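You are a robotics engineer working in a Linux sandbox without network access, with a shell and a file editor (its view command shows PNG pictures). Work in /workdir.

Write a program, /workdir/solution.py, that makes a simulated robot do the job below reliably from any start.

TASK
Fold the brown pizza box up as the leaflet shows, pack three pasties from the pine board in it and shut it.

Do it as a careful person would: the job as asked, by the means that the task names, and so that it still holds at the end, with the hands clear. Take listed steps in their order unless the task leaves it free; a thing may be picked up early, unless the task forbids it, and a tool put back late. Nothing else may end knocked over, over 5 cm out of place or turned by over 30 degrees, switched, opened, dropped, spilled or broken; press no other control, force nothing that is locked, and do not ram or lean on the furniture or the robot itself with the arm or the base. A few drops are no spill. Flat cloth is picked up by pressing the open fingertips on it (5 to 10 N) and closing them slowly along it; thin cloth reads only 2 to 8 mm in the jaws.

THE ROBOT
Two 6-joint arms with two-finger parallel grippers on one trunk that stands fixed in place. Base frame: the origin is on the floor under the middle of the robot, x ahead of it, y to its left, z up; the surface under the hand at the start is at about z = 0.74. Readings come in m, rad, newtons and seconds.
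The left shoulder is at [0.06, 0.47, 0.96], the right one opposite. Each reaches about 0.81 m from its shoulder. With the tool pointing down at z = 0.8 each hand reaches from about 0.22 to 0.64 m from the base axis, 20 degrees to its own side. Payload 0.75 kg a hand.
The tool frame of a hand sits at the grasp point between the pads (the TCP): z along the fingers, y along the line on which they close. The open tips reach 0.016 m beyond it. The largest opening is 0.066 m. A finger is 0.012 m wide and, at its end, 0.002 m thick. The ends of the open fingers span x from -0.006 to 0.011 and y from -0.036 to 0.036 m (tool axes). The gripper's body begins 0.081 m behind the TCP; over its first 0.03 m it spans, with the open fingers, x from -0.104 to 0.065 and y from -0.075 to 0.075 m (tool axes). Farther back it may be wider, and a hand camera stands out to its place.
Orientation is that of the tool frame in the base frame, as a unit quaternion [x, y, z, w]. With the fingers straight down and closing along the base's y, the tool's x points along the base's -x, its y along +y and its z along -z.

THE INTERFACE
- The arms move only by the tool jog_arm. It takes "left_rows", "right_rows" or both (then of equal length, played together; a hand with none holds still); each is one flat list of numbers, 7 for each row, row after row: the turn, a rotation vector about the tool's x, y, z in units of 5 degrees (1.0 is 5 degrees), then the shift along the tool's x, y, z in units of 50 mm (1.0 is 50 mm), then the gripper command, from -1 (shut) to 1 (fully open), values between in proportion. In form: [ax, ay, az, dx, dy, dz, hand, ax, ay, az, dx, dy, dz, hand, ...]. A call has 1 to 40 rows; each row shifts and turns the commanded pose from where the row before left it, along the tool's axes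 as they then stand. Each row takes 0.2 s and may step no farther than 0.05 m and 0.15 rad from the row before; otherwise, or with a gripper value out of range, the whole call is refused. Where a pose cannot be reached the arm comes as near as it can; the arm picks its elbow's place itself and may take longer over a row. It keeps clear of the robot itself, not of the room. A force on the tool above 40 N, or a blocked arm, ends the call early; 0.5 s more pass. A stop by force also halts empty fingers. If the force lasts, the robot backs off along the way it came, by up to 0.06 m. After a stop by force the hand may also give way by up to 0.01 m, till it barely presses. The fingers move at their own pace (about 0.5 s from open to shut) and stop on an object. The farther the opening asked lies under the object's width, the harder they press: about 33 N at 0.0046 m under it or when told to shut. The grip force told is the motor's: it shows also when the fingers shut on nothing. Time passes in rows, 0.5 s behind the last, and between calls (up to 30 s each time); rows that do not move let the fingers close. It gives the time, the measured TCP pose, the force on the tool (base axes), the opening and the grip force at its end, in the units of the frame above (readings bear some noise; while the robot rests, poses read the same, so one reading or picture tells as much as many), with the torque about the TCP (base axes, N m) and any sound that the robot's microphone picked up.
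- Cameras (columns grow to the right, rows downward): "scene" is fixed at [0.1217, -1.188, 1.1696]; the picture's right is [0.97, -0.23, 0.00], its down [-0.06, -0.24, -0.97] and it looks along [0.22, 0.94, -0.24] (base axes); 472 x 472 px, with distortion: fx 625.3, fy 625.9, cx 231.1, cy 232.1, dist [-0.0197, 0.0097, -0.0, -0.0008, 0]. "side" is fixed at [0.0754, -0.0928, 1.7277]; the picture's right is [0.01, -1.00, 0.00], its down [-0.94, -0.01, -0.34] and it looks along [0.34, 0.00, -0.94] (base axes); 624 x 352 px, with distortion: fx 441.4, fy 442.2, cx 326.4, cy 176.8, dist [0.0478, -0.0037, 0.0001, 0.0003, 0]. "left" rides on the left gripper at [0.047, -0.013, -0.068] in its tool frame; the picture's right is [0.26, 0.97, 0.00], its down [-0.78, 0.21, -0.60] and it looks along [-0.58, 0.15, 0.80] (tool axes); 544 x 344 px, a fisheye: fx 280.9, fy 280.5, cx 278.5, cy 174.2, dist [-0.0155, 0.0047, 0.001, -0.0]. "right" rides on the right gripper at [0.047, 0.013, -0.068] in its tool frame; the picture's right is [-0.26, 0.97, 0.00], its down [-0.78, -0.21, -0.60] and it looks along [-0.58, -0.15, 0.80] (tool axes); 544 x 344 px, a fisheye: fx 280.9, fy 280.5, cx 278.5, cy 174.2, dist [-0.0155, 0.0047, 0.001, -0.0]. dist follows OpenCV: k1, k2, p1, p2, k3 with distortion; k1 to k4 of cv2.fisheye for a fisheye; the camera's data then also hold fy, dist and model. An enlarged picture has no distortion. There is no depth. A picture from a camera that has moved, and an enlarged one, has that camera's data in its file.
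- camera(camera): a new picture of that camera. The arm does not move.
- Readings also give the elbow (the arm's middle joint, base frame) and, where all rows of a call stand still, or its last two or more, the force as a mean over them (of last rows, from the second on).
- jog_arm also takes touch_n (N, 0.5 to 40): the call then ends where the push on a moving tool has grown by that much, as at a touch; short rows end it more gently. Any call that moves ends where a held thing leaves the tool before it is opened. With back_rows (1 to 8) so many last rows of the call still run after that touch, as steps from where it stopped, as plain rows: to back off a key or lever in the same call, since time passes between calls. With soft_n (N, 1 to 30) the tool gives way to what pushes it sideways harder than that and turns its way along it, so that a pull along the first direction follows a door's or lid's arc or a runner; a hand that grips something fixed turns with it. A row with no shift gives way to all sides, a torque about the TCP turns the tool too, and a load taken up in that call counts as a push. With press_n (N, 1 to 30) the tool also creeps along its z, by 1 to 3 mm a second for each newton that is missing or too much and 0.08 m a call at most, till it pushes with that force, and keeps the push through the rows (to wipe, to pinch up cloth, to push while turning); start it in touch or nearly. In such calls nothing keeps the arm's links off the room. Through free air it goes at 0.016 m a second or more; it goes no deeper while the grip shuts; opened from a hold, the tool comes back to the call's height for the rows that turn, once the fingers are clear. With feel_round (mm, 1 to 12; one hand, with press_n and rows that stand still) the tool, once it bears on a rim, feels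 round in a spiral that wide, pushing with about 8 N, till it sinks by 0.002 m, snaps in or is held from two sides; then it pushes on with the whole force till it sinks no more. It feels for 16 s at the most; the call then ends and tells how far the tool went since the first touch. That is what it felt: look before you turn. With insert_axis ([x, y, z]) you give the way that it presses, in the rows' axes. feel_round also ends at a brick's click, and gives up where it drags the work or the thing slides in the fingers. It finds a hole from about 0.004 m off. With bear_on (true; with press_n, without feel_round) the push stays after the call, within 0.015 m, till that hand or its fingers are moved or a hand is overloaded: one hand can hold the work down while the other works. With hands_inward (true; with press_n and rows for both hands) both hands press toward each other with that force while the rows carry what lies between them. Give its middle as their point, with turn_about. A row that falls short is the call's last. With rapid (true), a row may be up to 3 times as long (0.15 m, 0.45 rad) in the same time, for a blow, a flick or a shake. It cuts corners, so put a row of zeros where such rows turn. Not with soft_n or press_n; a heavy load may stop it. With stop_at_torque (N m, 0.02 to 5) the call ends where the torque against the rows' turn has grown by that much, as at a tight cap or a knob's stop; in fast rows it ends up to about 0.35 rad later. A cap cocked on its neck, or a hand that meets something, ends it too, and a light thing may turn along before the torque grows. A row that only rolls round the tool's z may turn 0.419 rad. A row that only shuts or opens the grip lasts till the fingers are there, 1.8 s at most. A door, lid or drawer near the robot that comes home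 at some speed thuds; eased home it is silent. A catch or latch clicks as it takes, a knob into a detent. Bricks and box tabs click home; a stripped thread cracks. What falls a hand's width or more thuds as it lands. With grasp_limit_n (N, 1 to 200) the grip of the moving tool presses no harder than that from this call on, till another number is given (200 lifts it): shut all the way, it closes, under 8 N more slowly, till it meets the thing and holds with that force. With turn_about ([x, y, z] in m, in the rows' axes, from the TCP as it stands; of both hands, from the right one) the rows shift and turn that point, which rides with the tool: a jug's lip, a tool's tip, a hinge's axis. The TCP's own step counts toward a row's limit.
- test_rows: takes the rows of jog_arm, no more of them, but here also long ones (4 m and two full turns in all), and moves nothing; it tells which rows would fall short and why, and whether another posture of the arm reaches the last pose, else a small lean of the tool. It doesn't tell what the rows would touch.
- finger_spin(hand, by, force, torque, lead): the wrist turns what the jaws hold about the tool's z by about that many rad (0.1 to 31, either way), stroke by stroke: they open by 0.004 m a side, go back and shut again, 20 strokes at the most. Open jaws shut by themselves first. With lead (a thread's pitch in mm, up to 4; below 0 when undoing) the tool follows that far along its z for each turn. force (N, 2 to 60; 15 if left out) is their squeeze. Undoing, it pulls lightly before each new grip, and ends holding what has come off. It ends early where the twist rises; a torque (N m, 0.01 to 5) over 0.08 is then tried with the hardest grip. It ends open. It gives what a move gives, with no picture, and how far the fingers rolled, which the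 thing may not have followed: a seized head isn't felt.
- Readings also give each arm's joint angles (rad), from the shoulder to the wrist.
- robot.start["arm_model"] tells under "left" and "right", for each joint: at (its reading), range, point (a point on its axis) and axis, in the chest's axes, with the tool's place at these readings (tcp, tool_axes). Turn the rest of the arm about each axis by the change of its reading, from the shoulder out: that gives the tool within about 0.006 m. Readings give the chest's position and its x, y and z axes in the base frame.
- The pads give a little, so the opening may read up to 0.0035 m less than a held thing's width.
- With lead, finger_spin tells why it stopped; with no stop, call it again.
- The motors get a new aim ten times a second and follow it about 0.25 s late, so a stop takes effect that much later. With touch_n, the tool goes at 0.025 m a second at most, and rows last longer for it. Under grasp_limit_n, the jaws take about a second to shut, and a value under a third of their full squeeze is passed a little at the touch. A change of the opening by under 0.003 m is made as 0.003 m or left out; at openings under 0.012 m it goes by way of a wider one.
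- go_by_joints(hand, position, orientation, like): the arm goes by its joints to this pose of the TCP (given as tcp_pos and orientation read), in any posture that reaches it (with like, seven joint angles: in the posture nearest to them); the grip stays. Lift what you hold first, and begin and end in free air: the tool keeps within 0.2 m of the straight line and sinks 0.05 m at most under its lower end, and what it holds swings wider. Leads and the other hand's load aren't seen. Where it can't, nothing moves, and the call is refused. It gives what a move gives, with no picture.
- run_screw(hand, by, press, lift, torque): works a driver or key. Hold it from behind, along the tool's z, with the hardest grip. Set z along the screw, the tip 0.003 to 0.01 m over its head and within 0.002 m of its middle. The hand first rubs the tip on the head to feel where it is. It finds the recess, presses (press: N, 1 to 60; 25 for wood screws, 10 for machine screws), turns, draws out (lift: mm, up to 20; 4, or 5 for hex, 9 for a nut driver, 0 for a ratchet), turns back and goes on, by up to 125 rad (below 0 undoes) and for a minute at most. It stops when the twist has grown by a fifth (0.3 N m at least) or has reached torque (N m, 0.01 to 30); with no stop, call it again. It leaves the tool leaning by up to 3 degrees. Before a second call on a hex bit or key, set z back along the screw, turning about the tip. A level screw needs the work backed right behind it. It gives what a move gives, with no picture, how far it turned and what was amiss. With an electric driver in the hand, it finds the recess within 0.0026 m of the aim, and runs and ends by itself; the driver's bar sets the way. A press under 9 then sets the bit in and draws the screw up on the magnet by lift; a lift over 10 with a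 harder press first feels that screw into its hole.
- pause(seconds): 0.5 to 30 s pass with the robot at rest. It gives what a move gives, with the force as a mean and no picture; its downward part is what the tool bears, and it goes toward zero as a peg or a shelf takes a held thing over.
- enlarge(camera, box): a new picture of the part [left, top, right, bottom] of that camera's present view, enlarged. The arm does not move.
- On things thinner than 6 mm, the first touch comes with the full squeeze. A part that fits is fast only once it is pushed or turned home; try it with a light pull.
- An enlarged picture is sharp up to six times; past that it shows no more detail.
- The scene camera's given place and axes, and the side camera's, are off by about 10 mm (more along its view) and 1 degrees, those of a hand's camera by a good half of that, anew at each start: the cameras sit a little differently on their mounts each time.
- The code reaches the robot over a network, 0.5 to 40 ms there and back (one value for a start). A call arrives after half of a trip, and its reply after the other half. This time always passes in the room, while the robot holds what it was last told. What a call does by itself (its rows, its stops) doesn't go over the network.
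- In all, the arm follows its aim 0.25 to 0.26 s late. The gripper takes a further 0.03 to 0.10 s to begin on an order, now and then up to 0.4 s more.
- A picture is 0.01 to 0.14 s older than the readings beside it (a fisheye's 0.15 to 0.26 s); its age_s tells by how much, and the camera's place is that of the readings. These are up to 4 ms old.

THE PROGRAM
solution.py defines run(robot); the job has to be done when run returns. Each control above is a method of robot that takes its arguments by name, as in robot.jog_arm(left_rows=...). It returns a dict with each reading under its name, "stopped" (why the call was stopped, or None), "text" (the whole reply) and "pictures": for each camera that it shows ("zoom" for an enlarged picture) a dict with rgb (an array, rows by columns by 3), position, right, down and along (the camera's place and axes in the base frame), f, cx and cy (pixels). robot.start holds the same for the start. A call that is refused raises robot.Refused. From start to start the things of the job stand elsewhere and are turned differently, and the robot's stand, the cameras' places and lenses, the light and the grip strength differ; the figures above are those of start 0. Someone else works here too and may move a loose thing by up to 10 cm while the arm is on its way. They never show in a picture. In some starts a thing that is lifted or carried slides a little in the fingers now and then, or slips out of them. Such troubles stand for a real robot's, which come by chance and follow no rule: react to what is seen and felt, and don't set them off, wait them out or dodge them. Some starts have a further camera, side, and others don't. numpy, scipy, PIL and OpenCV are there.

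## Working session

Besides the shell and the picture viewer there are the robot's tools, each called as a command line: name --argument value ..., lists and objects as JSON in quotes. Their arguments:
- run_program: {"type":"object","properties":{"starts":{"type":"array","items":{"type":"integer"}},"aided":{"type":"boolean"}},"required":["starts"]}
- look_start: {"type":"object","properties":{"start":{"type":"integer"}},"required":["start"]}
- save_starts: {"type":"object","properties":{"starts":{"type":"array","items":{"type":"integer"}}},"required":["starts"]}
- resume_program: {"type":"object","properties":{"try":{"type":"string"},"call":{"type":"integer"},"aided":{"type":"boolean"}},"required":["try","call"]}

Start 0 reads:
time_s: 0.0
left_tcp_pos: [0.3516, 0.0246, 1.0292]
left_orientation: [0.003, 1.0, 0.008, -0.004]
left_force: [0.7, -0.8, -0.5]
left_moment: [0.04, 0.02, -0.01]
left_width: 0.066
left_finger_force: 0.1
left_joint angles: [0.991, 0.768, 0.0, 0.483, 0.0, 1.908, 0.986]
left_elbow: [0.198, 0.26, 1.134]
right_tcp_pos: [0.3132, -0.4027, 0.9968]
right_orientation: [-0.001, 1.0, -0.003, -0.005]
right_force: [-0.7, 0.1, 0.3]
right_moment: [0.03, 0.01, 0.02]
right_width: 0.066
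right_finger_force: 0.0
right_joint angles: [0.262, -0.286, 0.0, 2.086, -0.002, 1.354, 0.258]
right_elbow: [0.0329, -0.4771, 1.2649]
chest position: [0.0002, 0.0002, 0.9599]
chest axes: [[1.0, 0.0, 0.0], [0.0, 1.0, 0.0], [0.0, 0.0, 1.0]]
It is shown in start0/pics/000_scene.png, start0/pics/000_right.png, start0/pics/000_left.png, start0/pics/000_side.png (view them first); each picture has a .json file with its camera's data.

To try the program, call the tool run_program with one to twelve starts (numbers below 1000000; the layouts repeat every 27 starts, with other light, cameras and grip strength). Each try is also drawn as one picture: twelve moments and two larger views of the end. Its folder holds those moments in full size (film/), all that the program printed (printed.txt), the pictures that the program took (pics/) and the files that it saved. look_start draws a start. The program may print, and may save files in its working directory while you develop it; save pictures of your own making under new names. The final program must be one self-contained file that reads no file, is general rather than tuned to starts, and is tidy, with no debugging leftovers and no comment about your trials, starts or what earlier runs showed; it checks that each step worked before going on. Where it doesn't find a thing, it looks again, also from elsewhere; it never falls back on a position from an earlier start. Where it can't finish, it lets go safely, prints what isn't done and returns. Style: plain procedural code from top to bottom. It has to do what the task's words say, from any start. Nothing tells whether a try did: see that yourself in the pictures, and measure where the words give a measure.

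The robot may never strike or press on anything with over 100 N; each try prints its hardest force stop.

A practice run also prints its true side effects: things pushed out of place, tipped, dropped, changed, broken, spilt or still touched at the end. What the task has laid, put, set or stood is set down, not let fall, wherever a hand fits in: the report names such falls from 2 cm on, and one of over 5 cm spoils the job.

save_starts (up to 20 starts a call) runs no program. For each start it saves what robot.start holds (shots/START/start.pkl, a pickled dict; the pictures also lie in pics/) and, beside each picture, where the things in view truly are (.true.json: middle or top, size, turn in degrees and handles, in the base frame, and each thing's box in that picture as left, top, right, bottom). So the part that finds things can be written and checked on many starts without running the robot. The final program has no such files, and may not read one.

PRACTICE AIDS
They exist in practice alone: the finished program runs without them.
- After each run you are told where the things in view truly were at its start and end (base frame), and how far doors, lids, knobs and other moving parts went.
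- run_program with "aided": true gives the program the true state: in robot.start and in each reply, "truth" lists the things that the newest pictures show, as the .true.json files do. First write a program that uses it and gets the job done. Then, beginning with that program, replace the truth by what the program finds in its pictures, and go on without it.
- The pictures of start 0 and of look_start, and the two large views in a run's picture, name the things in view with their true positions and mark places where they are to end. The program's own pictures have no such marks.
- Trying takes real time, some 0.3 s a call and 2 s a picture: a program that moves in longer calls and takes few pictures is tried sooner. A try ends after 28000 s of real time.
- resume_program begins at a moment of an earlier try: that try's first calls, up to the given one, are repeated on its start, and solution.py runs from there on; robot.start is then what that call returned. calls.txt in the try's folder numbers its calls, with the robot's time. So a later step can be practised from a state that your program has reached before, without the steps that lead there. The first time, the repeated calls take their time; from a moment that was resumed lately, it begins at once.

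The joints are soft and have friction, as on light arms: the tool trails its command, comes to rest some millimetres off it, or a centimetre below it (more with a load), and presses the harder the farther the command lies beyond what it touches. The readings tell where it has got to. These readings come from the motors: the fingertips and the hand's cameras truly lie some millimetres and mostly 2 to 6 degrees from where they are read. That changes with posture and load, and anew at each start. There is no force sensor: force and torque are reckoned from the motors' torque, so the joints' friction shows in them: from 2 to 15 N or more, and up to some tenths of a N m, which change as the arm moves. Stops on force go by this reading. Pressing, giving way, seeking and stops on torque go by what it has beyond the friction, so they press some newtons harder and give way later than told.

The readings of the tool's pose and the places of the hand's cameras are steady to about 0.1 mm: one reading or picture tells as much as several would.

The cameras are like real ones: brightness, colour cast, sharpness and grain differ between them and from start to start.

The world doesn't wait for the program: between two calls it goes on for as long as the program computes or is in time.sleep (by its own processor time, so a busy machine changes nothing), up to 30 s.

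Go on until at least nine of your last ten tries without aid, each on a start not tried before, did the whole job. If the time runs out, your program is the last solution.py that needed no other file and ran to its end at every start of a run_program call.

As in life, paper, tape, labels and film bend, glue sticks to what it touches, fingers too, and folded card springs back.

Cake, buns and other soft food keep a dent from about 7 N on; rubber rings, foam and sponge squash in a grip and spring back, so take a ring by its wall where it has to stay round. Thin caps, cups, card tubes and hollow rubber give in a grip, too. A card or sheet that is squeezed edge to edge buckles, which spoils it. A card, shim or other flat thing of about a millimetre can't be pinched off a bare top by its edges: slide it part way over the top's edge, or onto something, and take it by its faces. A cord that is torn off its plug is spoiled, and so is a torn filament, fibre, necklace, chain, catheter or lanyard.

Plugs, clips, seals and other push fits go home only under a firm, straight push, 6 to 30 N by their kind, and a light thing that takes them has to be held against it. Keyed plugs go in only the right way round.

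```bash
cd /workdir; ls -laR . | head -60; cat start0/pics/*.json; nproc; free -g; python3 -V
```

```text
.:
total 16
drwxr-xr-x  4 agent agent 4096 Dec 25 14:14 .
drwxr-xr-x 22 root  root  4096 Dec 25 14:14 ..
drwxr-xr-x  2 agent agent 4096 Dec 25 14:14 pics
drwxr-xr-x  3 agent agent 4096 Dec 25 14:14 start0

./pics:
total 8
drwxr-xr-x 2 agent agent 4096 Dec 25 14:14 .
drwxr-xr-x 4 agent agent 4096 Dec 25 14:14 ..

./start0:
total 12
drwxr-xr-x 3 agent agent 4096 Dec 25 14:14 .
drwxr-xr-x 4 agent agent 4096 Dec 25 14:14 ..
drwxr-xr-x 2 agent agent 4096 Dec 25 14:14 pics

./start0/pics:
total 1268
drwxr-xr-x 2 agent agent   4096 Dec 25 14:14 .
drwxr-xr-x 3 agent agent   4096 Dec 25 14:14 ..
-rw-r--r-- 1 agent agent    270 Jan  1  1970 000_left.json
-rw-r--r-- 1 agent agent 319656 Jan  1  1970 000_left.png
-rw-r--r-- 1 agent agent    274 Jan  1  1970 000_right.json
-rw-r--r-- 1 agent agent 299906 Jan  1  1970 000_right.png
-rw-r--r-- 1 agent agent    275 Jan  1  1970 000_scene.json
-rw-r--r-- 1 agent agent 340999 Jan  1  1970 000_scene.png
-rw-r--r-- 1 agent agent    275 Jan  1  1970 000_side.json
-rw-r--r-- 1 agent agent 300664 Jan  1  1970 000_side.png
{"position": [0.3049, 0.011, 1.0975], "right": [-0.2514, 0.9677, 0.0174], "down": [0.7823, 0.1926, 0.5924], "along": [0.5699, 0.1625, -0.8055], "f": 280.9, "cx": 278.5, "cy": 174.2, "fy": 280.5, "dist": [-0.0155, 0.0047, 0.001, -0.0], "model": "fisheye", "age_s": 0.221}{"position": [0.2662, -0.3898, 1.0655], "right": [0.2541, 0.9672, -0.0072], "down": [0.7832, -0.2014, 0.5884], "along": [0.5676, -0.1551, -0.8086], "f": 280.9, "cx": 278.5, "cy": 174.2, "fy": 280.5, "dist": [-0.0155, 0.0047, 0.001, -0.0], "model": "fisheye", "age_s": 0.158}{"position": [0.1217, -1.188, 1.1696], "right": [0.9733, -0.2293, 0.0], "down": [-0.0556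, -0.2361, -0.9701], "along": [0.2225, 0.9443, -0.2426], "f": 625.3, "cx": 231.1, "cy": 232.1, "fy": 625.9, "dist": [-0.0197, 0.0097, -0.0, -0.0008, 0], "model": "radial", "age_s": 0.047}{"position": [0.0754, -0.0928, 1.7277], "right": [0.0145, -0.9999, 0.0], "down": [-0.9396, -0.0136, -0.3421], "along": [0.3421, 0.0049, -0.9397], "f": 441.4, "cx": 326.4, "cy": 176.8, "fy": 442.2, "dist": [0.0478, -0.0037, 0.0001, 0.0003, 0], "model": "radial", "age_s": 0.1}2
               total        used        free      shared  buff/cache   available
Mem:               3           0           3           0           0           3
Swap:              0           0           0
Python 3.13.15
```

View /workdir/start0/pics/000_scene.png

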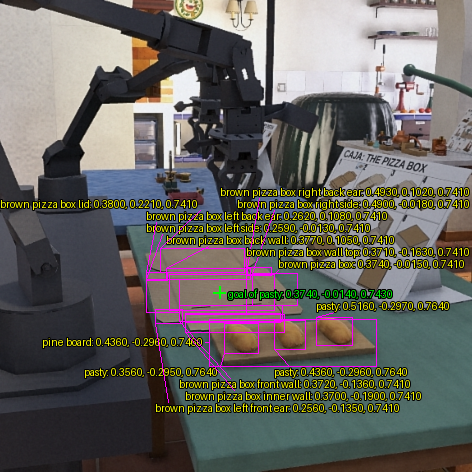

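View /workdir/start0/pics/000_side.png

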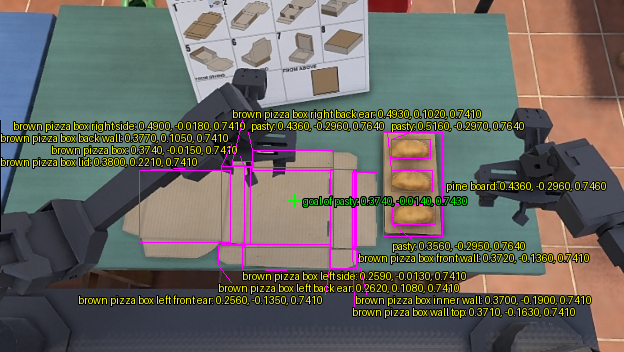

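View /workdir/start0/pics/000_left.png

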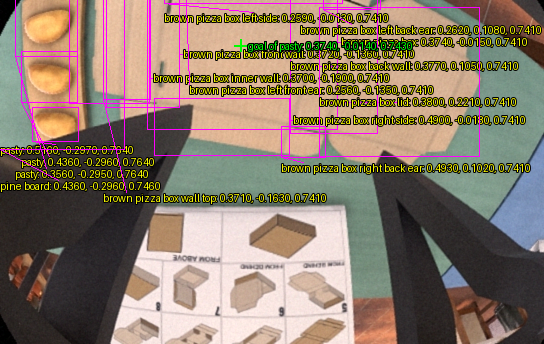

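View /workdir/start0/pics/000_right.png

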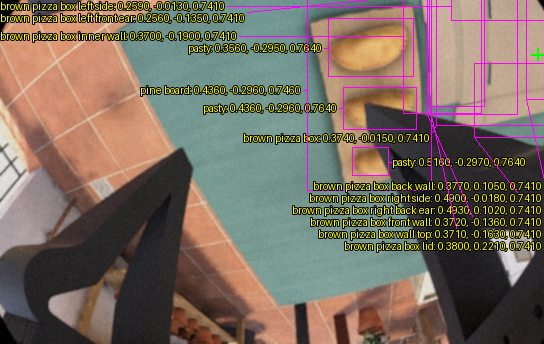

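save_starts --starts '[0,1,2,3,4,5,6,7,8,9,10,11,12,13,14,15,16,17,18,19]'

```text
shots/0: start.pkl, pics/000_scene.true.json, pics/000_right.true.json, pics/000_left.true.json, pics/000_side.true.json
shots/1: start.pkl, pics/000_scene.true.json, pics/000_right.true.json, pics/000_left.true.json, pics/000_side.true.json
shots/2: start.pkl, pics/000_scene.true.json, pics/000_right.true.json, pics/000_left.true.json, pics/000_side.true.json
shots/3: start.pkl, pics/000_scene.true.json, pics/000_right.true.json, pics/000_left.true.json, pics/000_side.true.json
shots/4: start.pkl, pics/000_scene.true.json, pics/000_right.true.json, pics/000_left.true.json, pics/000_side.true.json
shots/5: start.pkl, pics/000_scene.true.json, pics/000_right.true.json, pics/000_left.true.json, pics/000_side.true.json
shots/6: start.pkl, pics/000_scene.true.json, pics/000_right.true.json, pics/000_left.true.json, pics/000_side.true.json
shots/7: start.pkl, pics/000_scene.true.json, pics/000_right.true.json, pics/000_left.true.json, pics/000_side.true.json
shots/8: start.pkl, pics/000_scene.true.json, pics/000_right.true.json, pics/000_left.true.json, pics/000_side.true.json
shots/9: start.pkl, pics/000_scene.true.json, pics/000_right.true.json, pics/000_left.true.json, pics/000_side.true.json
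shots/10: start.pkl, pics/000_scene.true.json, pics/000_right.true.json, pics/000_left.true.json, pics/000_side.true.json
shots/11: start.pkl, pics/000_scene.true.json, pics/000_right.true.json, pics/000_left.true.json, pics/000_side.true.json
shots/12: start.pkl, pics/000_scene.true.json, pics/000_right.true.json, pics/000_left.true.json, pics/000_side.true.json
shots/13: start.pkl, pics/000_scene.true.json, pics/000_right.true.json, pics/000_left.true.json, pics/000_side.true.json
shots/14: start.pkl, pics/000_scene.true.json, pics/000_right.true.json, pics/000_left.true.json, pics/000_side.true.json
shots/15: start.pkl, pics/000_scene.true.json, pics/000_right.true.json, pics/000_left.true.json, pics/000_side.true.json
shots/16: start.pkl, pics/000_scene.true.json, pics/000_right.true.json, pics/000_left.true.json, pics/000_side.true.json
shots/17: start.pkl, pics/000_scene.true.json, pics/000_right.true.json, pics/000_left.true.json, pics/000_side.true.json
shots/18: start.pkl, pics/000_scene.true.json, pics/000_right.true.json, pics/000_left.true.json, pics/000_side.true.json
shots/19: start.pkl, pics/000_scene.true.json, pics/000_right.true.json, pics/000_left.true.json, pics/000_side.true.json
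```

save_starts --starts '[20,21,22,23,24,25,26,27,28,29,30,31,32,33,34,35,36,37,38,39]'

```text
shots/20: start.pkl, pics/000_scene.true.json, pics/000_right.true.json, pics/000_left.true.json, pics/000_side.true.json
shots/21: start.pkl, pics/000_scene.true.json, pics/000_right.true.json, pics/000_left.true.json, pics/000_side.true.json
shots/22: start.pkl, pics/000_scene.true.json, pics/000_right.true.json, pics/000_left.true.json, pics/000_side.true.json
shots/23: start.pkl, pics/000_scene.true.json, pics/000_right.true.json, pics/000_left.true.json, pics/000_side.true.json
shots/24: start.pkl, pics/000_scene.true.json, pics/000_right.true.json, pics/000_left.true.json, pics/000_side.true.json
shots/25: start.pkl, pics/000_scene.true.json, pics/000_right.true.json, pics/000_left.true.json, pics/000_side.true.json
shots/26: start.pkl, pics/000_scene.true.json, pics/000_right.true.json, pics/000_left.true.json, pics/000_side.true.json
shots/27: start.pkl, pics/000_scene.true.json, pics/000_right.true.json, pics/000_left.true.json, pics/000_side.true.json
shots/28: start.pkl, pics/000_scene.true.json, pics/000_right.true.json, pics/000_left.true.json, pics/000_side.true.json
shots/29: start.pkl, pics/000_scene.true.json, pics/000_right.true.json, pics/000_left.true.json, pics/000_side.true.json
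shots/30: start.pkl, pics/000_scene.true.json, pics/000_right.true.json, pics/000_left.true.json, pics/000_side.true.json
shots/31: start.pkl, pics/000_scene.true.json, pics/000_right.true.json, pics/000_left.true.json, pics/000_side.true.json
shots/32: start.pkl, pics/000_scene.true.json, pics/000_right.true.json, pics/000_left.true.json, pics/000_side.true.json
shots/33: start.pkl, pics/000_scene.true.json, pics/000_right.true.json, pics/000_left.true.json, pics/000_side.true.json
shots/34: start.pkl, pics/000_scene.true.json, pics/000_right.true.json, pics/000_left.true.json, pics/000_side.true.json
shots/35: start.pkl, pics/000_scene.true.json, pics/000_right.true.json, pics/000_left.true.json, pics/000_side.true.json
shots/36: start.pkl, pics/000_scene.true.json, pics/000_right.true.json, pics/000_left.true.json, pics/000_side.true.json
shots/37: start.pkl, pics/000_scene.true.json, pics/000_right.true.json, pics/000_left.true.json, pics/000_side.true.json
shots/38: start.pkl, pics/000_scene.true.json, pics/000_right.true.json, pics/000_left.true.json, pics/000_side.true.json
shots/39: start.pkl, pics/000_scene.true.json, pics/000_right.true.json, pics/000_left.true.json, pics/000_side.true.json
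```

```bash
cd /workdir; ls shots/0 shots/0/pics; cat shots/0/pics/000_side.true.json; python3 -c "
import pickle
s=pickle.load(open('shots/0/start.pkl','rb'))
for k,v in s.items():
    if k=='pictures':
        for c,p in v.items(): print(c,{a:(b if a!='rgb' else b.shape) for a,b in p.items()})
    else: print(k,v)
"
```

```text
shots/0:
pics
start.pkl

shots/0/pics:
000_left.json
000_left.png
000_left.true.json
000_right.json
000_right.png
000_right.true.json
000_scene.json
000_scene.png
000_scene.true.json
000_side.json
000_side.png
000_side.true.json
{"time_s": 0.0, "things": [{"name": "brown pizza box", "centre": [0.374, -0.015, 0.741], "size": [0.183, 0.193, 0.003], "yaw": -1.0, "tilt": 0, "foot_top_z": [0.74, 0.743], "box": [244, 167, 333, 247]}, {"name": "pasty", "centre": [0.516, -0.297, 0.764], "size": [0.094, 0.046, 0.024], "yaw": -88.0, "tilt": 0, "foot_top_z": [0.752, 0.775], "box": [391, 139, 430, 158]}, {"name": "brown pizza box inside", "top": [0.374, -0.014, 0.743], "size": [0.156, 0.156], "yaw": -1.0}, {"name": "pasty", "centre": [0.436, -0.296, 0.764], "size": [0.094, 0.046, 0.024], "yaw": -96.0, "tilt": 0, "foot_top_z": [0.752, 0.775], "box": [391, 170, 432, 191]}, {"name": "pasty", "centre": [0.356, -0.295, 0.764], "size": [0.094, 0.046, 0.024], "yaw": -85.0, "tilt": 0, "foot_top_z": [0.752, 0.775], "box": [392, 204, 435, 224]}, {"name": "pine board", "centre": [0.436, -0.296, 0.746], "size": [0.125, 0.25, 0.012], "yaw": -91.0, "tilt": 0, "foot_top_z": [0.74, 0.752], "box": [383, 132, 442, 236]}, {"name": "brown pizza box back wall", "centre": [0.377, 0.105, 0.741], "moves": "turns", "axis": [1.0, -0.02, 0.0], "pivot": [0.377, 0.081, 0.741], "now": -0.0, "shut_open": [90.0, 0.0], "box": [221, 166, 250, 244]}, {"name": "brown pizza box left side", "centre":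 [0.259, -0.013, 0.741], "moves": "turns", "axis": [0.02, 1.0, 0.0], "pivot": [0.283, -0.013, 0.741], "now": 0.0, "shut_open": [90.0, 0.0], "box": [242, 244, 330, 269]}, {"name": "brown pizza box left back ear", "centre": [0.262, 0.108, 0.741], "handles": [[0.272, 0.128, 0.741]], "moves": "turns", "axis": [1.0, -0.02, 0.0], "pivot": [0.26, 0.081, 0.741], "now": 0.0, "shut_open": [90.0, 0.0], "box": [218, 245, 245, 265]}, {"name": "brown pizza box right side", "centre": [0.49, -0.018, 0.741], "moves": "turns", "axis": [-0.02, -1.0, 0.0], "pivot": [0.466, -0.017, 0.741], "now": 0.0, "shut_open": [90.0, 0.0], "box": [252, 150, 333, 170]}, {"name": "brown pizza box right back ear", "centre": [0.493, 0.102, 0.741], "handles": [[0.489, 0.123, 0.741]], "moves": "turns", "axis": [1.0, -0.02, 0.0], "pivot": [0.493, 0.075, 0.741], "now": 0.0, "shut_open": [90.0, 0.0], "box": [232, 161, 253, 166]}, {"name": "brown pizza box front wall", "centre": [0.372, -0.136, 0.741], "moves": "turns", "axis": [-1.0, 0.02, 0.0], "pivot": [0.372, -0.112, 0.741], "now": -0.0, "shut_open": [90.0, 0.0], "box": [330, 169, 354, 249]}, {"name": "brown pizza box inner wall", "centre": [0.37, -0.19, 0.741], "handles": [[0.37, -0.206, 0.741]], "moves": "turns", "axis": [-1.0, 0.02, 0.0], "pivot": [0.371, -0.167, 0.741], "now": 0.0, "shut_open": [90.0, 0.0], "box": [355, 172, 377, 247]}, {"name": "brown pizza box left front ear", "centre": [0.256, -0.135, 0.741], "handles": [[0.265, -0.158, 0.741]], "moves": "turns", "axis": [-1.0, 0.02, 0.0], "pivot": [0.256, -0.106, 0.741], "now": -0.0, "shut_open": [90.0, 0.0], "box": [329, 249, 356, 268]}, {"name": "brown pizza box wall top", "centre": [0.371, -0.163, 0.741], "moves": "turns", "axis": [-1.0, 0.02, 0.0], "pivot": [0.371, -0.16, 0.741], "now": -0.0, "shut_open":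 [90.0, 0.0], "box": [352, 172, 356, 247]}, {"name": "brown pizza box lid", "centre": [0.38, 0.221, 0.741], "moves": "turns", "axis": [1.0, -0.02, 0.0], "pivot": [0.378, 0.129, 0.741], "now": 0.0, "shut_open": [90.0, 0.0], "box": [139, 170, 230, 242]}]}stopped None
text time_s: 0.0
left_tcp_pos: [0.3516, 0.0246, 1.0292]
left_orientation: [0.003, 1.0, 0.008, -0.004]
left_force: [0.7, -0.8, -0.5]
left_moment: [0.04, 0.02, -0.01]
left_width: 0.066
left_finger_force: 0.1
left_joint angles: [0.991, 0.768, 0.0, 0.483, 0.0, 1.908, 0.986]
left_elbow: [0.198, 0.26, 1.134]
right_tcp_pos: [0.3132, -0.4027, 0.9968]
right_orientation: [-0.001, 1.0, -0.003, -0.005]
right_force: [-0.7, 0.1, 0.3]
right_moment: [0.03, 0.01, 0.02]
right_width: 0.066
right_finger_force: 0.0
right_joint angles: [0.262, -0.286, 0.0, 2.086, -0.002, 1.354, 0.258]
right_elbow: [0.0329, -0.4771, 1.2649]
chest position: [0.0002, 0.0002, 0.9599]
chest axes: [[1.0, 0.0, 0.0], [0.0, 1.0, 0.0], [0.0, 0.0, 1.0]]
time_s 0.0
left_tcp_pos [0.3516, 0.0246, 1.0292]
left_orientation [0.003, 1.0, 0.008, -0.004]
left_force [0.7, -0.8, -0.5]
left_moment [0.04, 0.02, -0.01]
left_width 0.066
left_finger_force 0.1
left_joint angles [0.991, 0.768, 0.0, 0.483, 0.0, 1.908, 0.986]
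left_elbow [0.198, 0.26, 1.134]
right_tcp_pos [0.3132, -0.4027, 0.9968]
right_orientation [-0.001, 1.0, -0.003, -0.005]
right_force [-0.7, 0.1, 0.3]
right_moment [0.03, 0.01, 0.02]
right_width 0.066
right_finger_force 0.0
right_joint angles [0.262, -0.286, 0.0, 2.086, -0.002, 1.354, 0.258]
right_elbow [0.0329, -0.4771, 1.2649]
chest position [0.0002, 0.0002, 0.9599]
chest axes [[1.0, 0.0, 0.0], [0.0, 1.0, 0.0], [0.0, 0.0, 1.0]]
scene {'position': array([ 0.1217, -1.188 ,  1.1696]), 'right': array([ 0.9733, -0.2293,  0.    ]), 'down': array([-0.0556, -0.2361, -0.9701]), 'along': array([ 0.2225,  0.9443, -0.2426]), 'f': 625.3, 'cx': 231.1, 'cy': 232.1, 'fy': 625.9, 'dist': array([-0.0197,  0.0097, -0.    , -0.0008,  0.    ]), 'model': 'radial', 'age_s': 0.047, 'rgb': (472, 472, 3)}
right {'position': array([ 0.2662, -0.3898,  1.0655]), 'right': array([ 0.2541,  0.9672, -0.0072]), 'down': array([ 0.7832, -0.2014,  0.5884]), 'along': array([ 0.5676, -0.1551, -0.8086]), 'f': 280.9, 'cx': 278.5, 'cy': 174.2, 'fy': 280.5, 'dist': array([-0.0155,  0.0047,  0.001 , -0.    ]), 'model': 'fisheye', 'age_s': 0.158, 'rgb': (344, 544, 3)}
left {'position': array([0.3049, 0.011 , 1.0975]), 'right': array([-0.2514,  0.9677,  0.0174]), 'down': array([0.7823, 0.1926, 0.5924]), 'along': array([ 0.5699,  0.1625, -0.8055]), 'f': 280.9, 'cx': 278.5, 'cy': 174.2, 'fy': 280.5, 'dist': array([-0.0155,  0.0047,  0.001 , -0.    ]), 'model': 'fisheye', 'age_s': 0.221, 'rgb': (344, 544, 3)}
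side {'position': array([ 0.0754, -0.0928,  1.7277]), 'right': array([ 0.0145, -0.9999,  0.    ]), 'down': array([-0.9396, -0.0136, -0.3421]), 'along': array([ 0.3421,  0.0049, -0.9397]), 'f': 441.4, 'cx': 326.4, 'cy': 176.8, 'fy': 442.2, 'dist': array([ 0.0478, -0.0037,  0.0001,  0.0003,  0.    ]), 'model': 'radial', 'age_s': 0.1, 'rgb': (352, 624, 3)}
arm_model {'left': {'at': [0.99117, 0.76794, 0.0, 0.48346, 0.0, 1.90817, 0.98559], 'range': [[-3.05433, 3.05433], [-1.81514, 1.22173], [0.0, 0.0], [0.03491, 3.10669], [-3.05433, 3.05433], [-1.8326, 2.19911], [-3.05433, 3.05433]], 'point': [[0.06, 0.47, -0.0481], [0.06, 0.47, 0.0], [0.06, 0.47, 0.0], [0.1976, 0.2598, 0.1744], [0.3016, 0.101, 0.2373], [0.3536, 0.0215, 0.2687], [0.3526, 0.0231, 0.164]], 'axis': [[0.0, 0.0, -1.0], [0.8366, 0.5477, 0.0], [0.0, 0.0, 0.0], [0.8366, 0.5477, 0.0], [-0.52, 0.7943, -0.3141], [0.8366, 0.5478, 0.0], [0.0098, -0.015, 0.9998]], 'slides': [False, False, False, False, False, False, False], 'tcp': [0.3517, 0.0245, 0.069], 'tool_axes': [[-0.9999, 0.0046, 0.0091], [0.0048, 0.9999, 0.0149], [-0.009, 0.015, -0.9998]]}, 'right': {'at': [0.2611, -0.28658, 0.0, 2.08619, -0.00157, 1.35472, 0.25901], 'range': [[-3.05433, 3.05433], [-1.81514, 1.22173], [0.0, 0.0], [0.03491, 3.10669], [-3.05433, 3.05433], [-1.8326, 2.19911], [-3.05433, 3.05433]], 'point': [[0.06, -0.47, -0.048], [0.06, -0.47, 0.0], [0.06, -0.47, 0.0], [0.0333, -0.4771, 0.3046], [0.2215, -0.4269, 0.2592], [0.3156, -0.4017, 0.2366], [0.3143, -0.4022, 0.1318]], 'axis': [[0.0, 0.0, 1.0], [-0.2582, 0.9661, 0.0], [0.0, 0.0, 0.0], [-0.2582, 0.9661, 0.0], [0.9409, 0.2514, -0.2268], [-0.2585, 0.966, -0.0015], [-0.0118, -0.0047, -0.9999]], 'slides': [False, False, False, False, False, False, False], 'tcp': [0.3133, -0.4027, 0.0368], 'tool_axes':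 [[-0.9999, -0.0016, 0.011], [-0.0017, 1.0, -0.0047], [-0.011, -0.0047, -0.9999]]}}
```

```bash
cd /workdir; cat > summ.py <<'E'
import pickle, json, numpy as np
from PIL import Image
for s in range(40):
    st=pickle.load(open(f'shots/{s}/start.pkl','rb'))
    T={}
    past=set()
    for c in st['pictures']:
        for t in json.load(open(f'shots/{s}/pics/000_{c}.true.json'))['things']:
            if t['name']=='pasty': past.add((tuple(t['centre']),t['yaw'],tuple(t['size'])))
            else: T[t['name']]=t
    b=T['brown pizza box']; p=T['pine board']
    print(s,list(st['pictures']),'box',b['centre'],b['size'],b['yaw'],'lid',T['brown pizza box lid']['centre'],'board',p['centre'],p['size'],p['yaw'])
    print('    ',sorted(past), [n for n in T if 'pizza box' not in n and n!='pine board'])
    print('    ',st['left_tcp_pos'],st['right_tcp_pos'],st['chest position'],st['pictures']['scene']['position'],st['pictures']['side']['position'])
E
python3 summ.py
python3 - <<'E'
import pickle
from PIL import Image
for cam,(w,h),n in (('side',(624,352),3),('scene',(472,472),4)):
  for pg in range(3):
    im=Image.new('RGB',(w*n,h*3))
    for i in range(n*3):
        s=pg*n*3+i
        st=pickle.load(open(f'/workdir/shots/{s}/start.pkl','rb'))
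        im.paste(Image.fromarray(st['pictures'][cam]['rgb']),((i%n)*w,(i//n)*h))
    im.save(f'/workdir/m_{cam}{pg}.png')
E
```

```text
0 ['scene', 'right', 'left', 'side'] box [0.374, -0.015, 0.741] [0.183, 0.193, 0.003] -1.0 lid [0.38, 0.221, 0.741] board [0.436, -0.296, 0.746] [0.125, 0.25, 0.012] -91.0
     [((0.356, -0.295, 0.764), -85.0, (0.094, 0.046, 0.024)), ((0.436, -0.296, 0.764), -96.0, (0.094, 0.046, 0.024)), ((0.516, -0.297, 0.764), -88.0, (0.094, 0.046, 0.024))] []
     [0.3516, 0.0246, 1.0292] [0.3132, -0.4027, 0.9968] [0.0002, 0.0002, 0.9599] [ 0.1217 -1.188   1.1696] [ 0.0754 -0.0928  1.7277]Traceback (most recent call last):
  File "/workdir/summ.py", line 12, in <module>
    print(s,list(st['pictures']),'box',b['centre'],b['size'],b['yaw'],'lid',T['brown pizza box lid']['centre'],'board',p['centre'],p['size'],p['yaw'])
                                                                            ~^^^^^^^^^^^^^^^^^^^^^^^
KeyError: 'brown pizza box lid'
```

```bash
cd /workdir; sed -i "s/T\['brown pizza box lid'\]\['centre'\]/T.get('brown pizza box lid',{}).get('centre')/" summ.py; python3 summ.py
```

```text
0 ['scene', 'right', 'left', 'side'] box [0.374, -0.015, 0.741] [0.183, 0.193, 0.003] -1.0 lid [0.38, 0.221, 0.741] board [0.436, -0.296, 0.746] [0.125, 0.25, 0.012] -91.0
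     [((0.356, -0.295, 0.764), -85.0, (0.094, 0.046, 0.024)), ((0.436, -0.296, 0.764), -96.0, (0.094, 0.046, 0.024)), ((0.516, -0.297, 0.764), -88.0, (0.094, 0.046, 0.024))] []
     [0.3516, 0.0246, 1.0292] [0.3132, -0.4027, 0.9968] [0.0002, 0.0002, 0.9599] [ 0.1217 -1.188   1.1696] [ 0.0754 -0.0928  1.7277]
1 ['scene', 'right', 'left', 'side'] box [0.329, -0.002, 0.741] [0.183, 0.193, 0.003] -23.0 lid None board [0.459, -0.338, 0.746] [0.125, 0.25, 0.012] -77.0
     [((0.381, -0.356, 0.764), -71.0, (0.094, 0.046, 0.024)), ((0.459, -0.338, 0.764), -82.0, (0.094, 0.046, 0.024)), ((0.537, -0.321, 0.764), -74.0, (0.094, 0.046, 0.024))] []
     [0.2863, -0.0187, 0.9433] [0.3271, -0.3886, 1.039] [0.0, -0.0, 0.9601] [0.1591 0.8135 1.209 ] [0.1891 0.2992 1.7465]
2 ['scene', 'right', 'left', 'side'] box [0.353, 0.025, 0.741] [0.183, 0.193, 0.003] -19.0 lid None board [0.395, -0.332, 0.746] [0.125, 0.25, 0.012] -104.0
     [((0.317, -0.312, 0.764), -98.0, (0.094, 0.046, 0.024)), ((0.395, -0.332, 0.764), -109.0, (0.094, 0.046, 0.024)), ((0.472, -0.351, 0.764), -101.0, (0.094, 0.046, 0.024))] []
     [0.2882, -0.0096, 1.0429] [0.4033, -0.408, 1.0525] [0.0, -0.0002, 0.9599] [0.407  0.9005 1.1023] [ 0.0413 -0.4624  1.6659]
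3 ['scene', 'right', 'left', 'side'] box [0.464, -0.033, 0.741] [0.183, 0.193, 0.003] -12.0 lid [0.515, 0.198, 0.741] board [0.442, -0.323, 0.746] [0.125, 0.25, 0.012] -87.0
     [((0.362, -0.326, 0.764), -81.0, (0.094, 0.046, 0.024)), ((0.442, -0.323, 0.764), -92.0, (0.094, 0.046, 0.024)), ((0.522, -0.319, 0.764), -84.0, (0.094, 0.046, 0.024))] []
     [0.3492, 0.0449, 0.9792] [0.3378, -0.3422, 0.9917] [-0.0, -0.0002, 0.96] [-0.0887 -1.1212  1.2484] [ 0.0967 -0.1478  1.7565]
4 ['scene', 'right', 'left', 'side'] box [0.423, 0.022, 0.741] [0.183, 0.193, 0.003] 19.0 lid [0.345, 0.245, 0.741] board [0.45, -0.309, 0.746] [0.125, 0.25, 0.012] -96.0
     [((0.37, -0.301, 0.764), -90.0, (0.094, 0.046, 0.024)), ((0.45, -0.309, 0.764), -101.0, (0.094, 0.046, 0.024)), ((0.529, -0.318, 0.764), -93.0, (0.094, 0.046, 0.024))] []
     [0.2841, 0.0509, 1.039] [0.4355, -0.3763, 1.0397] [-0.0001, -0.0, 0.9601] [ 0.1436 -0.8288  1.0417] [0.4714 0.0983 1.7997]
5 ['scene', 'right', 'left', 'side'] box [0.423, 0.028, 0.741] [0.183, 0.193, 0.003] 24.0 lid [0.328, 0.245, 0.741] board [0.445, -0.341, 0.746] [0.125, 0.25, 0.012] -114.0
     [((0.372, -0.309, 0.764), -108.0, (0.094, 0.046, 0.024)), ((0.445, -0.341, 0.764), -119.0, (0.094, 0.046, 0.024)), ((0.519, -0.373, 0.764), -111.0, (0.094, 0.046, 0.024))] []
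     [0.2881, 0.0131, 1.0733] [0.3973, -0.3203, 0.97] [-0.0001, -0.0002, 0.96] [0.1591 0.8121 1.1339] [ 0.1191 -0.1654  1.7451]
6 ['scene', 'right', 'left', 'side'] box [0.399, 0.026, 0.741] [0.183, 0.193, 0.003] -18.0 lid None board [0.436, -0.298, 0.746] [0.125, 0.25, 0.012] -92.0
     [((0.357, -0.295, 0.764), -86.0, (0.094, 0.046, 0.024)), ((0.436, -0.298, 0.764), -97.0, (0.094, 0.046, 0.024)), ((0.516, -0.301, 0.764), -89.0, (0.094, 0.046, 0.024))] []
     [0.2882, 0.0106, 1.0742] [0.3637, -0.3577, 0.9957] [-0.0002, -0.0001, 0.9599] [ 0.295  -0.8666  1.0756] [1.5000e-03 2.2750e-01 2.0993e+00]
7 ['scene', 'right', 'left', 'side'] box [0.361, 0.013, 0.741] [0.183, 0.193, 0.003] -22.0 lid None board [0.365, -0.354, 0.746] [0.125, 0.25, 0.012] -111.0
     [((0.291, -0.325, 0.764), -105.0, (0.094, 0.046, 0.024)), ((0.365, -0.354, 0.764), -116.0, (0.094, 0.046, 0.024)), ((0.44, -0.384, 0.764), -108.0, (0.094, 0.046, 0.024))] []
     [0.2881, 0.0124, 1.0516] [0.3333, -0.3392, 1.0258] [0.0001, 0.0001, 0.96] [0.7531 0.7607 1.2188] [0.2105 0.0433 1.8388]
8 ['scene', 'right', 'left', 'side'] box [0.404, 0.031, 0.741] [0.183, 0.193, 0.003] 1.0 lid None board [0.43, -0.31, 0.746] [0.125, 0.25, 0.012] -102.0
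     [((0.352, -0.294, 0.764), -96.0, (0.094, 0.046, 0.024)), ((0.43, -0.31, 0.764), -107.0, (0.094, 0.046, 0.024)), ((0.508, -0.326, 0.764), -99.0, (0.094, 0.046, 0.024))] []
     [0.2864, 0.0324, 1.0368] [0.4088, -0.4282, 1.0537] [0.0001, -0.0, 0.9599] [ 0.2661 -0.8683  1.1673] [ 0.1896 -0.3293  1.7359]
9 ['scene', 'right', 'left', 'side'] box [0.42, -0.002, 0.741] [0.183, 0.193, 0.003] -29.0 lid None board [0.419, -0.313, 0.746] [0.125, 0.25, 0.012] -86.0
     [((0.339, -0.319, 0.764), -80.0, (0.094, 0.046, 0.024)), ((0.419, -0.313, 0.764), -91.0, (0.094, 0.046, 0.024)), ((0.499, -0.307, 0.764), -83.0, (0.094, 0.046, 0.024))] []
     [0.2872, -0.0016, 0.944] [0.305, -0.3231, 1.0468] [0.0, 0.0, 0.9602] [ 0.1565 -0.8957  1.0838] [0.0104 0.1562 2.1348]
10 ['scene', 'right', 'left', 'side'] box [0.374, -0.042, 0.741] [0.183, 0.193, 0.003] -24.0 lid None board [0.369, -0.336, 0.746] [0.125, 0.25, 0.012] -87.0
     [((0.289, -0.34, 0.764), -81.0, (0.094, 0.046, 0.024)), ((0.369, -0.336, 0.764), -92.0, (0.094, 0.046, 0.024)), ((0.449, -0.333, 0.764), -84.0, (0.094, 0.046, 0.024))] []
     [0.2843, -0.0427, 0.9427] [0.3128, -0.3993, 0.9775] [0.0001, 0.0, 0.96] [0.0629 0.7767 1.2494] [0.1531 0.2802 1.7591]
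11 ['scene', 'right', 'left', 'side'] box [0.412, -0.026, 0.741] [0.183, 0.193, 0.003] 37.0 lid [0.269, 0.162, 0.741] board [0.376, -0.321, 0.746] [0.125, 0.25, 0.012] -95.0
     [((0.296, -0.314, 0.764), -89.0, (0.094, 0.046, 0.024)), ((0.376, -0.321, 0.764), -100.0, (0.094, 0.046, 0.024)), ((0.456, -0.328, 0.764), -92.0, (0.094, 0.046, 0.024))] []
     [0.2857, -0.0287, 0.9433] [0.3832, -0.4315, 0.9976] [0.0001, -0.0002, 0.96] [ 0.1197 -0.8604  1.0942] [ 0.2115 -0.0385  1.7577]
12 ['scene', 'right', 'left', 'side'] box [0.407, 0.0, 0.741] [0.183, 0.193, 0.003] 10.0 lid [0.367, 0.233, 0.741] board [0.424, -0.296, 0.746] [0.125, 0.25, 0.012] -90.0
     [((0.344, -0.297, 0.764), -84.0, (0.094, 0.046, 0.024)), ((0.424, -0.296, 0.764), -95.0, (0.094, 0.046, 0.024)), ((0.504, -0.296, 0.764), -87.0, (0.094, 0.046, 0.024))] []
     [0.2876, 0.0056, 0.9435] [0.429, -0.3295, 1.0205] [-0.0001, 0.0001, 0.9601] [ 0.2675 -0.8425  1.1116] [ 0.1015 -0.1057  1.7504]
13 ['scene', 'right', 'left', 'side'] box [0.432, 0.007, 0.741] [0.183, 0.193, 0.003] 26.0 lid [0.329, 0.219, 0.741] board [0.331, -0.316, 0.746] [0.125, 0.25, 0.012] -85.0
     [((0.251, -0.323, 0.764), -79.0, (0.094, 0.046, 0.024)), ((0.331, -0.316, 0.764), -90.0, (0.094, 0.046, 0.024)), ((0.411, -0.309, 0.764), -82.0, (0.094, 0.046, 0.024))] []
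     [0.3504, 0.0365, 1.03] [0.3303, -0.3044, 0.9689] [0.0001, -0.0, 0.96] [ 0.6154 -0.8168  1.0728] [ 0.0163 -0.1507  1.7507]
14 ['scene', 'right', 'left', 'side'] box [0.333, -0.034, 0.741] [0.183, 0.193, 0.003] 9.0 lid [0.297, 0.2, 0.741] board [0.434, -0.317, 0.746] [0.125, 0.25, 0.012] -90.0
     [((0.354, -0.317, 0.764), -84.0, (0.094, 0.046, 0.024)), ((0.434, -0.317, 0.764), -95.0, (0.094, 0.046, 0.024)), ((0.514, -0.316, 0.764), -87.0, (0.094, 0.046, 0.024))] []
     [0.3508, 0.0137, 0.9637] [0.3746, -0.3583, 1.0083] [0.0, -0.0002, 0.9597] [0.1572 0.7747 1.1366] [ 0.2061 -0.0287  1.7432]
15 ['scene', 'right', 'left', 'side'] box [0.402, -0.012, 0.741] [0.183, 0.193, 0.003] 30.0 lid [0.285, 0.193, 0.741] board [0.379, -0.331, 0.746] [0.125, 0.25, 0.012] -77.0
     [((0.301, -0.349, 0.764), -71.0, (0.094, 0.046, 0.024)), ((0.379, -0.331, 0.764), -82.0, (0.094, 0.046, 0.024)), ((0.457, -0.312, 0.764), -74.0, (0.094, 0.046, 0.024))] []
     [0.2884, 0.0067, 1.0715] [0.3679, -0.3913, 1.0267] [0.0001, 0.0, 0.9599] [ 0.0861 -0.8911  1.0601] [ 0.0786 -0.2401  1.7643]
16 ['scene', 'right', 'left', 'side'] box [0.376, 0.008, 0.741] [0.183, 0.193, 0.003] -22.0 lid None board [0.453, -0.31, 0.746] [0.125, 0.25, 0.012] -91.0
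     [((0.373, -0.308, 0.764), -85.0, (0.094, 0.046, 0.024)), ((0.453, -0.31, 0.764), -96.0, (0.094, 0.046, 0.024)), ((0.533, -0.311, 0.764), -88.0, (0.094, 0.046, 0.024))] []
     [0.2864, 0.0262, 1.0347] [0.3386, -0.3387, 0.9864] [0.0, 0.0001, 0.9601] [0.101  0.7954 1.247 ] [0.1911 0.1349 1.7834]
17 ['scene', 'right', 'left', 'side'] box [0.398, 0.023, 0.741] [0.183, 0.193, 0.003] 18.0 lid [0.326, 0.248, 0.741] board [0.471, -0.305, 0.746] [0.125, 0.25, 0.012] -94.0
     [((0.391, -0.299, 0.764), -88.0, (0.094, 0.046, 0.024)), ((0.471, -0.305, 0.764), -99.0, (0.094, 0.046, 0.024)), ((0.551, -0.311, 0.764), -91.0, (0.094, 0.046, 0.024))] []
     [0.2879, 0.0069, 1.0447] [0.4335, -0.4142, 0.9876] [-0.0, 0.0001, 0.9601] [ 0.198  -0.8417  1.1137] [ 0.1091 -0.0401  1.7496]
18 ['scene', 'right', 'left', 'side'] box [0.384, -0.023, 0.741] [0.183, 0.193, 0.003] -29.0 lid None board [0.475, -0.301, 0.746] [0.125, 0.25, 0.012] -85.0
     [((0.395, -0.308, 0.764), -79.0, (0.094, 0.046, 0.024)), ((0.475, -0.301, 0.764), -90.0, (0.094, 0.046, 0.024)), ((0.554, -0.295, 0.764), -82.0, (0.094, 0.046, 0.024))] []
     [0.35, 0.0291, 0.9688] [0.3635, -0.3598, 0.9691] [-0.0002, -0.0001, 0.96] [0.1572 0.8309 1.0861] [ 0.0556 -0.1203  1.7331]
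19 ['scene', 'right', 'left', 'side'] box [0.432, 0.007, 0.741] [0.183, 0.193, 0.003] -12.0 lid None board [0.449, -0.332, 0.746] [0.125, 0.25, 0.012] -81.0
     [((0.37, -0.345, 0.764), -75.0, (0.094, 0.046, 0.024)), ((0.449, -0.332, 0.764), -86.0, (0.094, 0.046, 0.024)), ((0.528, -0.319, 0.764), -78.0, (0.094, 0.046, 0.024))] []
     [0.3506, 0.0335, 0.9808] [0.3554, -0.3966, 1.0182] [0.0, 0.0, 0.96] [ 0.1097 -1.2038  1.2078] [ 0.1166 -0.2514  1.7546]
20 ['scene', 'right', 'left', 'side'] box [0.4, 0.013, 0.741] [0.183, 0.193, 0.003] -13.0 lid None board [0.393, -0.335, 0.746] [0.125, 0.25, 0.012] -88.0
     [((0.313, -0.337, 0.764), -82.0, (0.094, 0.046, 0.024)), ((0.393, -0.335, 0.764), -93.0, (0.094, 0.046, 0.024)), ((0.473, -0.333, 0.764), -85.0, (0.094, 0.046, 0.024))] []
     [0.3499, 0.0377, 0.9676] [0.3669, -0.4307, 1.0085] [-0.0, -0.0, 0.96] [ 0.1768 -0.8889  1.1557] [0.0851 0.0572 1.7882]
21 ['scene', 'right', 'left', 'side'] box [0.42, 0.001, 0.741] [0.183, 0.193, 0.003] 2.0 lid None board [0.396, -0.36, 0.746] [0.125, 0.25, 0.012] -109.0
     [((0.321, -0.333, 0.764), -103.0, (0.094, 0.046, 0.024)), ((0.396, -0.36, 0.764), -114.0, (0.094, 0.046, 0.024)), ((0.472, -0.386, 0.764), -106.0, (0.094, 0.046, 0.024))] []
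     [0.2874, -0.0101, 0.9437] [0.3129, -0.3348, 0.9708] [-0.0, 0.0, 0.96] [0.0804 0.7913 1.1448] [ 0.0306 -0.0453  1.7547]
22 ['scene', 'right', 'left', 'side'] box [0.422, 0.022, 0.741] [0.183, 0.193, 0.003] 34.0 lid [0.291, 0.219, 0.741] board [0.42, -0.345, 0.746] [0.125, 0.25, 0.012] -73.0
     [((0.344, -0.369, 0.764), -67.0, (0.094, 0.046, 0.024)), ((0.42, -0.345, 0.764), -78.0, (0.094, 0.046, 0.024)), ((0.496, -0.321, 0.764), -70.0, (0.094, 0.046, 0.024))] []
     [0.35, 0.0346, 0.9726] [0.3728, -0.3165, 1.013] [-0.0002, 0.0001, 0.9601] [ 0.2258 -0.89    1.1882] [0.0893 0.0616 1.7871]
23 ['scene', 'right', 'left', 'side'] box [0.338, -0.041, 0.741] [0.183, 0.193, 0.003] 13.0 lid None board [0.398, -0.307, 0.746] [0.125, 0.25, 0.012] -85.0
     [((0.318, -0.314, 0.764), -79.0, (0.094, 0.046, 0.024)), ((0.398, -0.307, 0.764), -90.0, (0.094, 0.046, 0.024)), ((0.477, -0.3, 0.764), -82.0, (0.094, 0.046, 0.024))] []
     [0.2851, -0.0336, 0.9424] [0.377, -0.4149, 0.9762] [-0.0, 0.0, 0.96] [0.8881 0.5527 1.2315] [ 0.057  -0.1055  1.7168]
24 ['scene', 'right', 'left', 'side'] box [0.438, -0.01, 0.741] [0.183, 0.193, 0.003] 21.0 lid [0.352, 0.21, 0.741] board [0.418, -0.326, 0.746] [0.125, 0.25, 0.012] -94.0
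     [((0.338, -0.321, 0.764), -88.0, (0.094, 0.046, 0.024)), ((0.418, -0.326, 0.764), -99.0, (0.094, 0.046, 0.024)), ((0.498, -0.332, 0.764), -91.0, (0.094, 0.046, 0.024))] []
     [0.2876, -0.0076, 0.9961] [0.3556, -0.2968, 1.0733] [0.0003, -0.0002, 0.9599] [ 0.0459 -1.5435  1.4093] [-0.043  -0.2092  2.0729]
25 ['scene', 'right', 'left', 'side'] box [0.436, 0.016, 0.741] [0.183, 0.193, 0.003] 23.0 lid [0.342, 0.233, 0.741] board [0.398, -0.328, 0.746] [0.125, 0.25, 0.012] -108.0
     [((0.322, -0.303, 0.764), -102.0, (0.094, 0.046, 0.024)), ((0.398, -0.328, 0.764), -113.0, (0.094, 0.046, 0.024)), ((0.473, -0.354, 0.764), -105.0, (0.094, 0.046, 0.024))] []
     [0.349, 0.0454, 1.0145] [0.3631, -0.3386, 1.0002] [0.0, -0.0003, 0.96] [0.2517 0.8348 1.0913] [0.0207 0.0919 1.7123]
26 ['scene', 'right', 'left', 'side'] box [0.348, 0.008, 0.741] [0.183, 0.193, 0.003] -1.0 lid None board [0.423, -0.321, 0.746] [0.125, 0.25, 0.012] -103.0
     [((0.345, -0.304, 0.764), -97.0, (0.094, 0.046, 0.024)), ((0.423, -0.321, 0.764), -108.0, (0.094, 0.046, 0.024)), ((0.501, -0.338, 0.764), -100.0, (0.094, 0.046, 0.024))] []
     [0.3515, 0.0168, 0.9888] [0.4363, -0.4123, 0.9736] [0.0001, -0.0, 0.9598] [ 0.1272 -0.8341  1.1357] [ 0.107  -0.1737  1.7419]Traceback (most recent call last):
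  File "/workdir/summ.py", line 11, in <module>
    b=T['brown pizza box']; p=T['pine board']
                              ~^^^^^^^^^^^^^^
KeyError: 'pine board'
```

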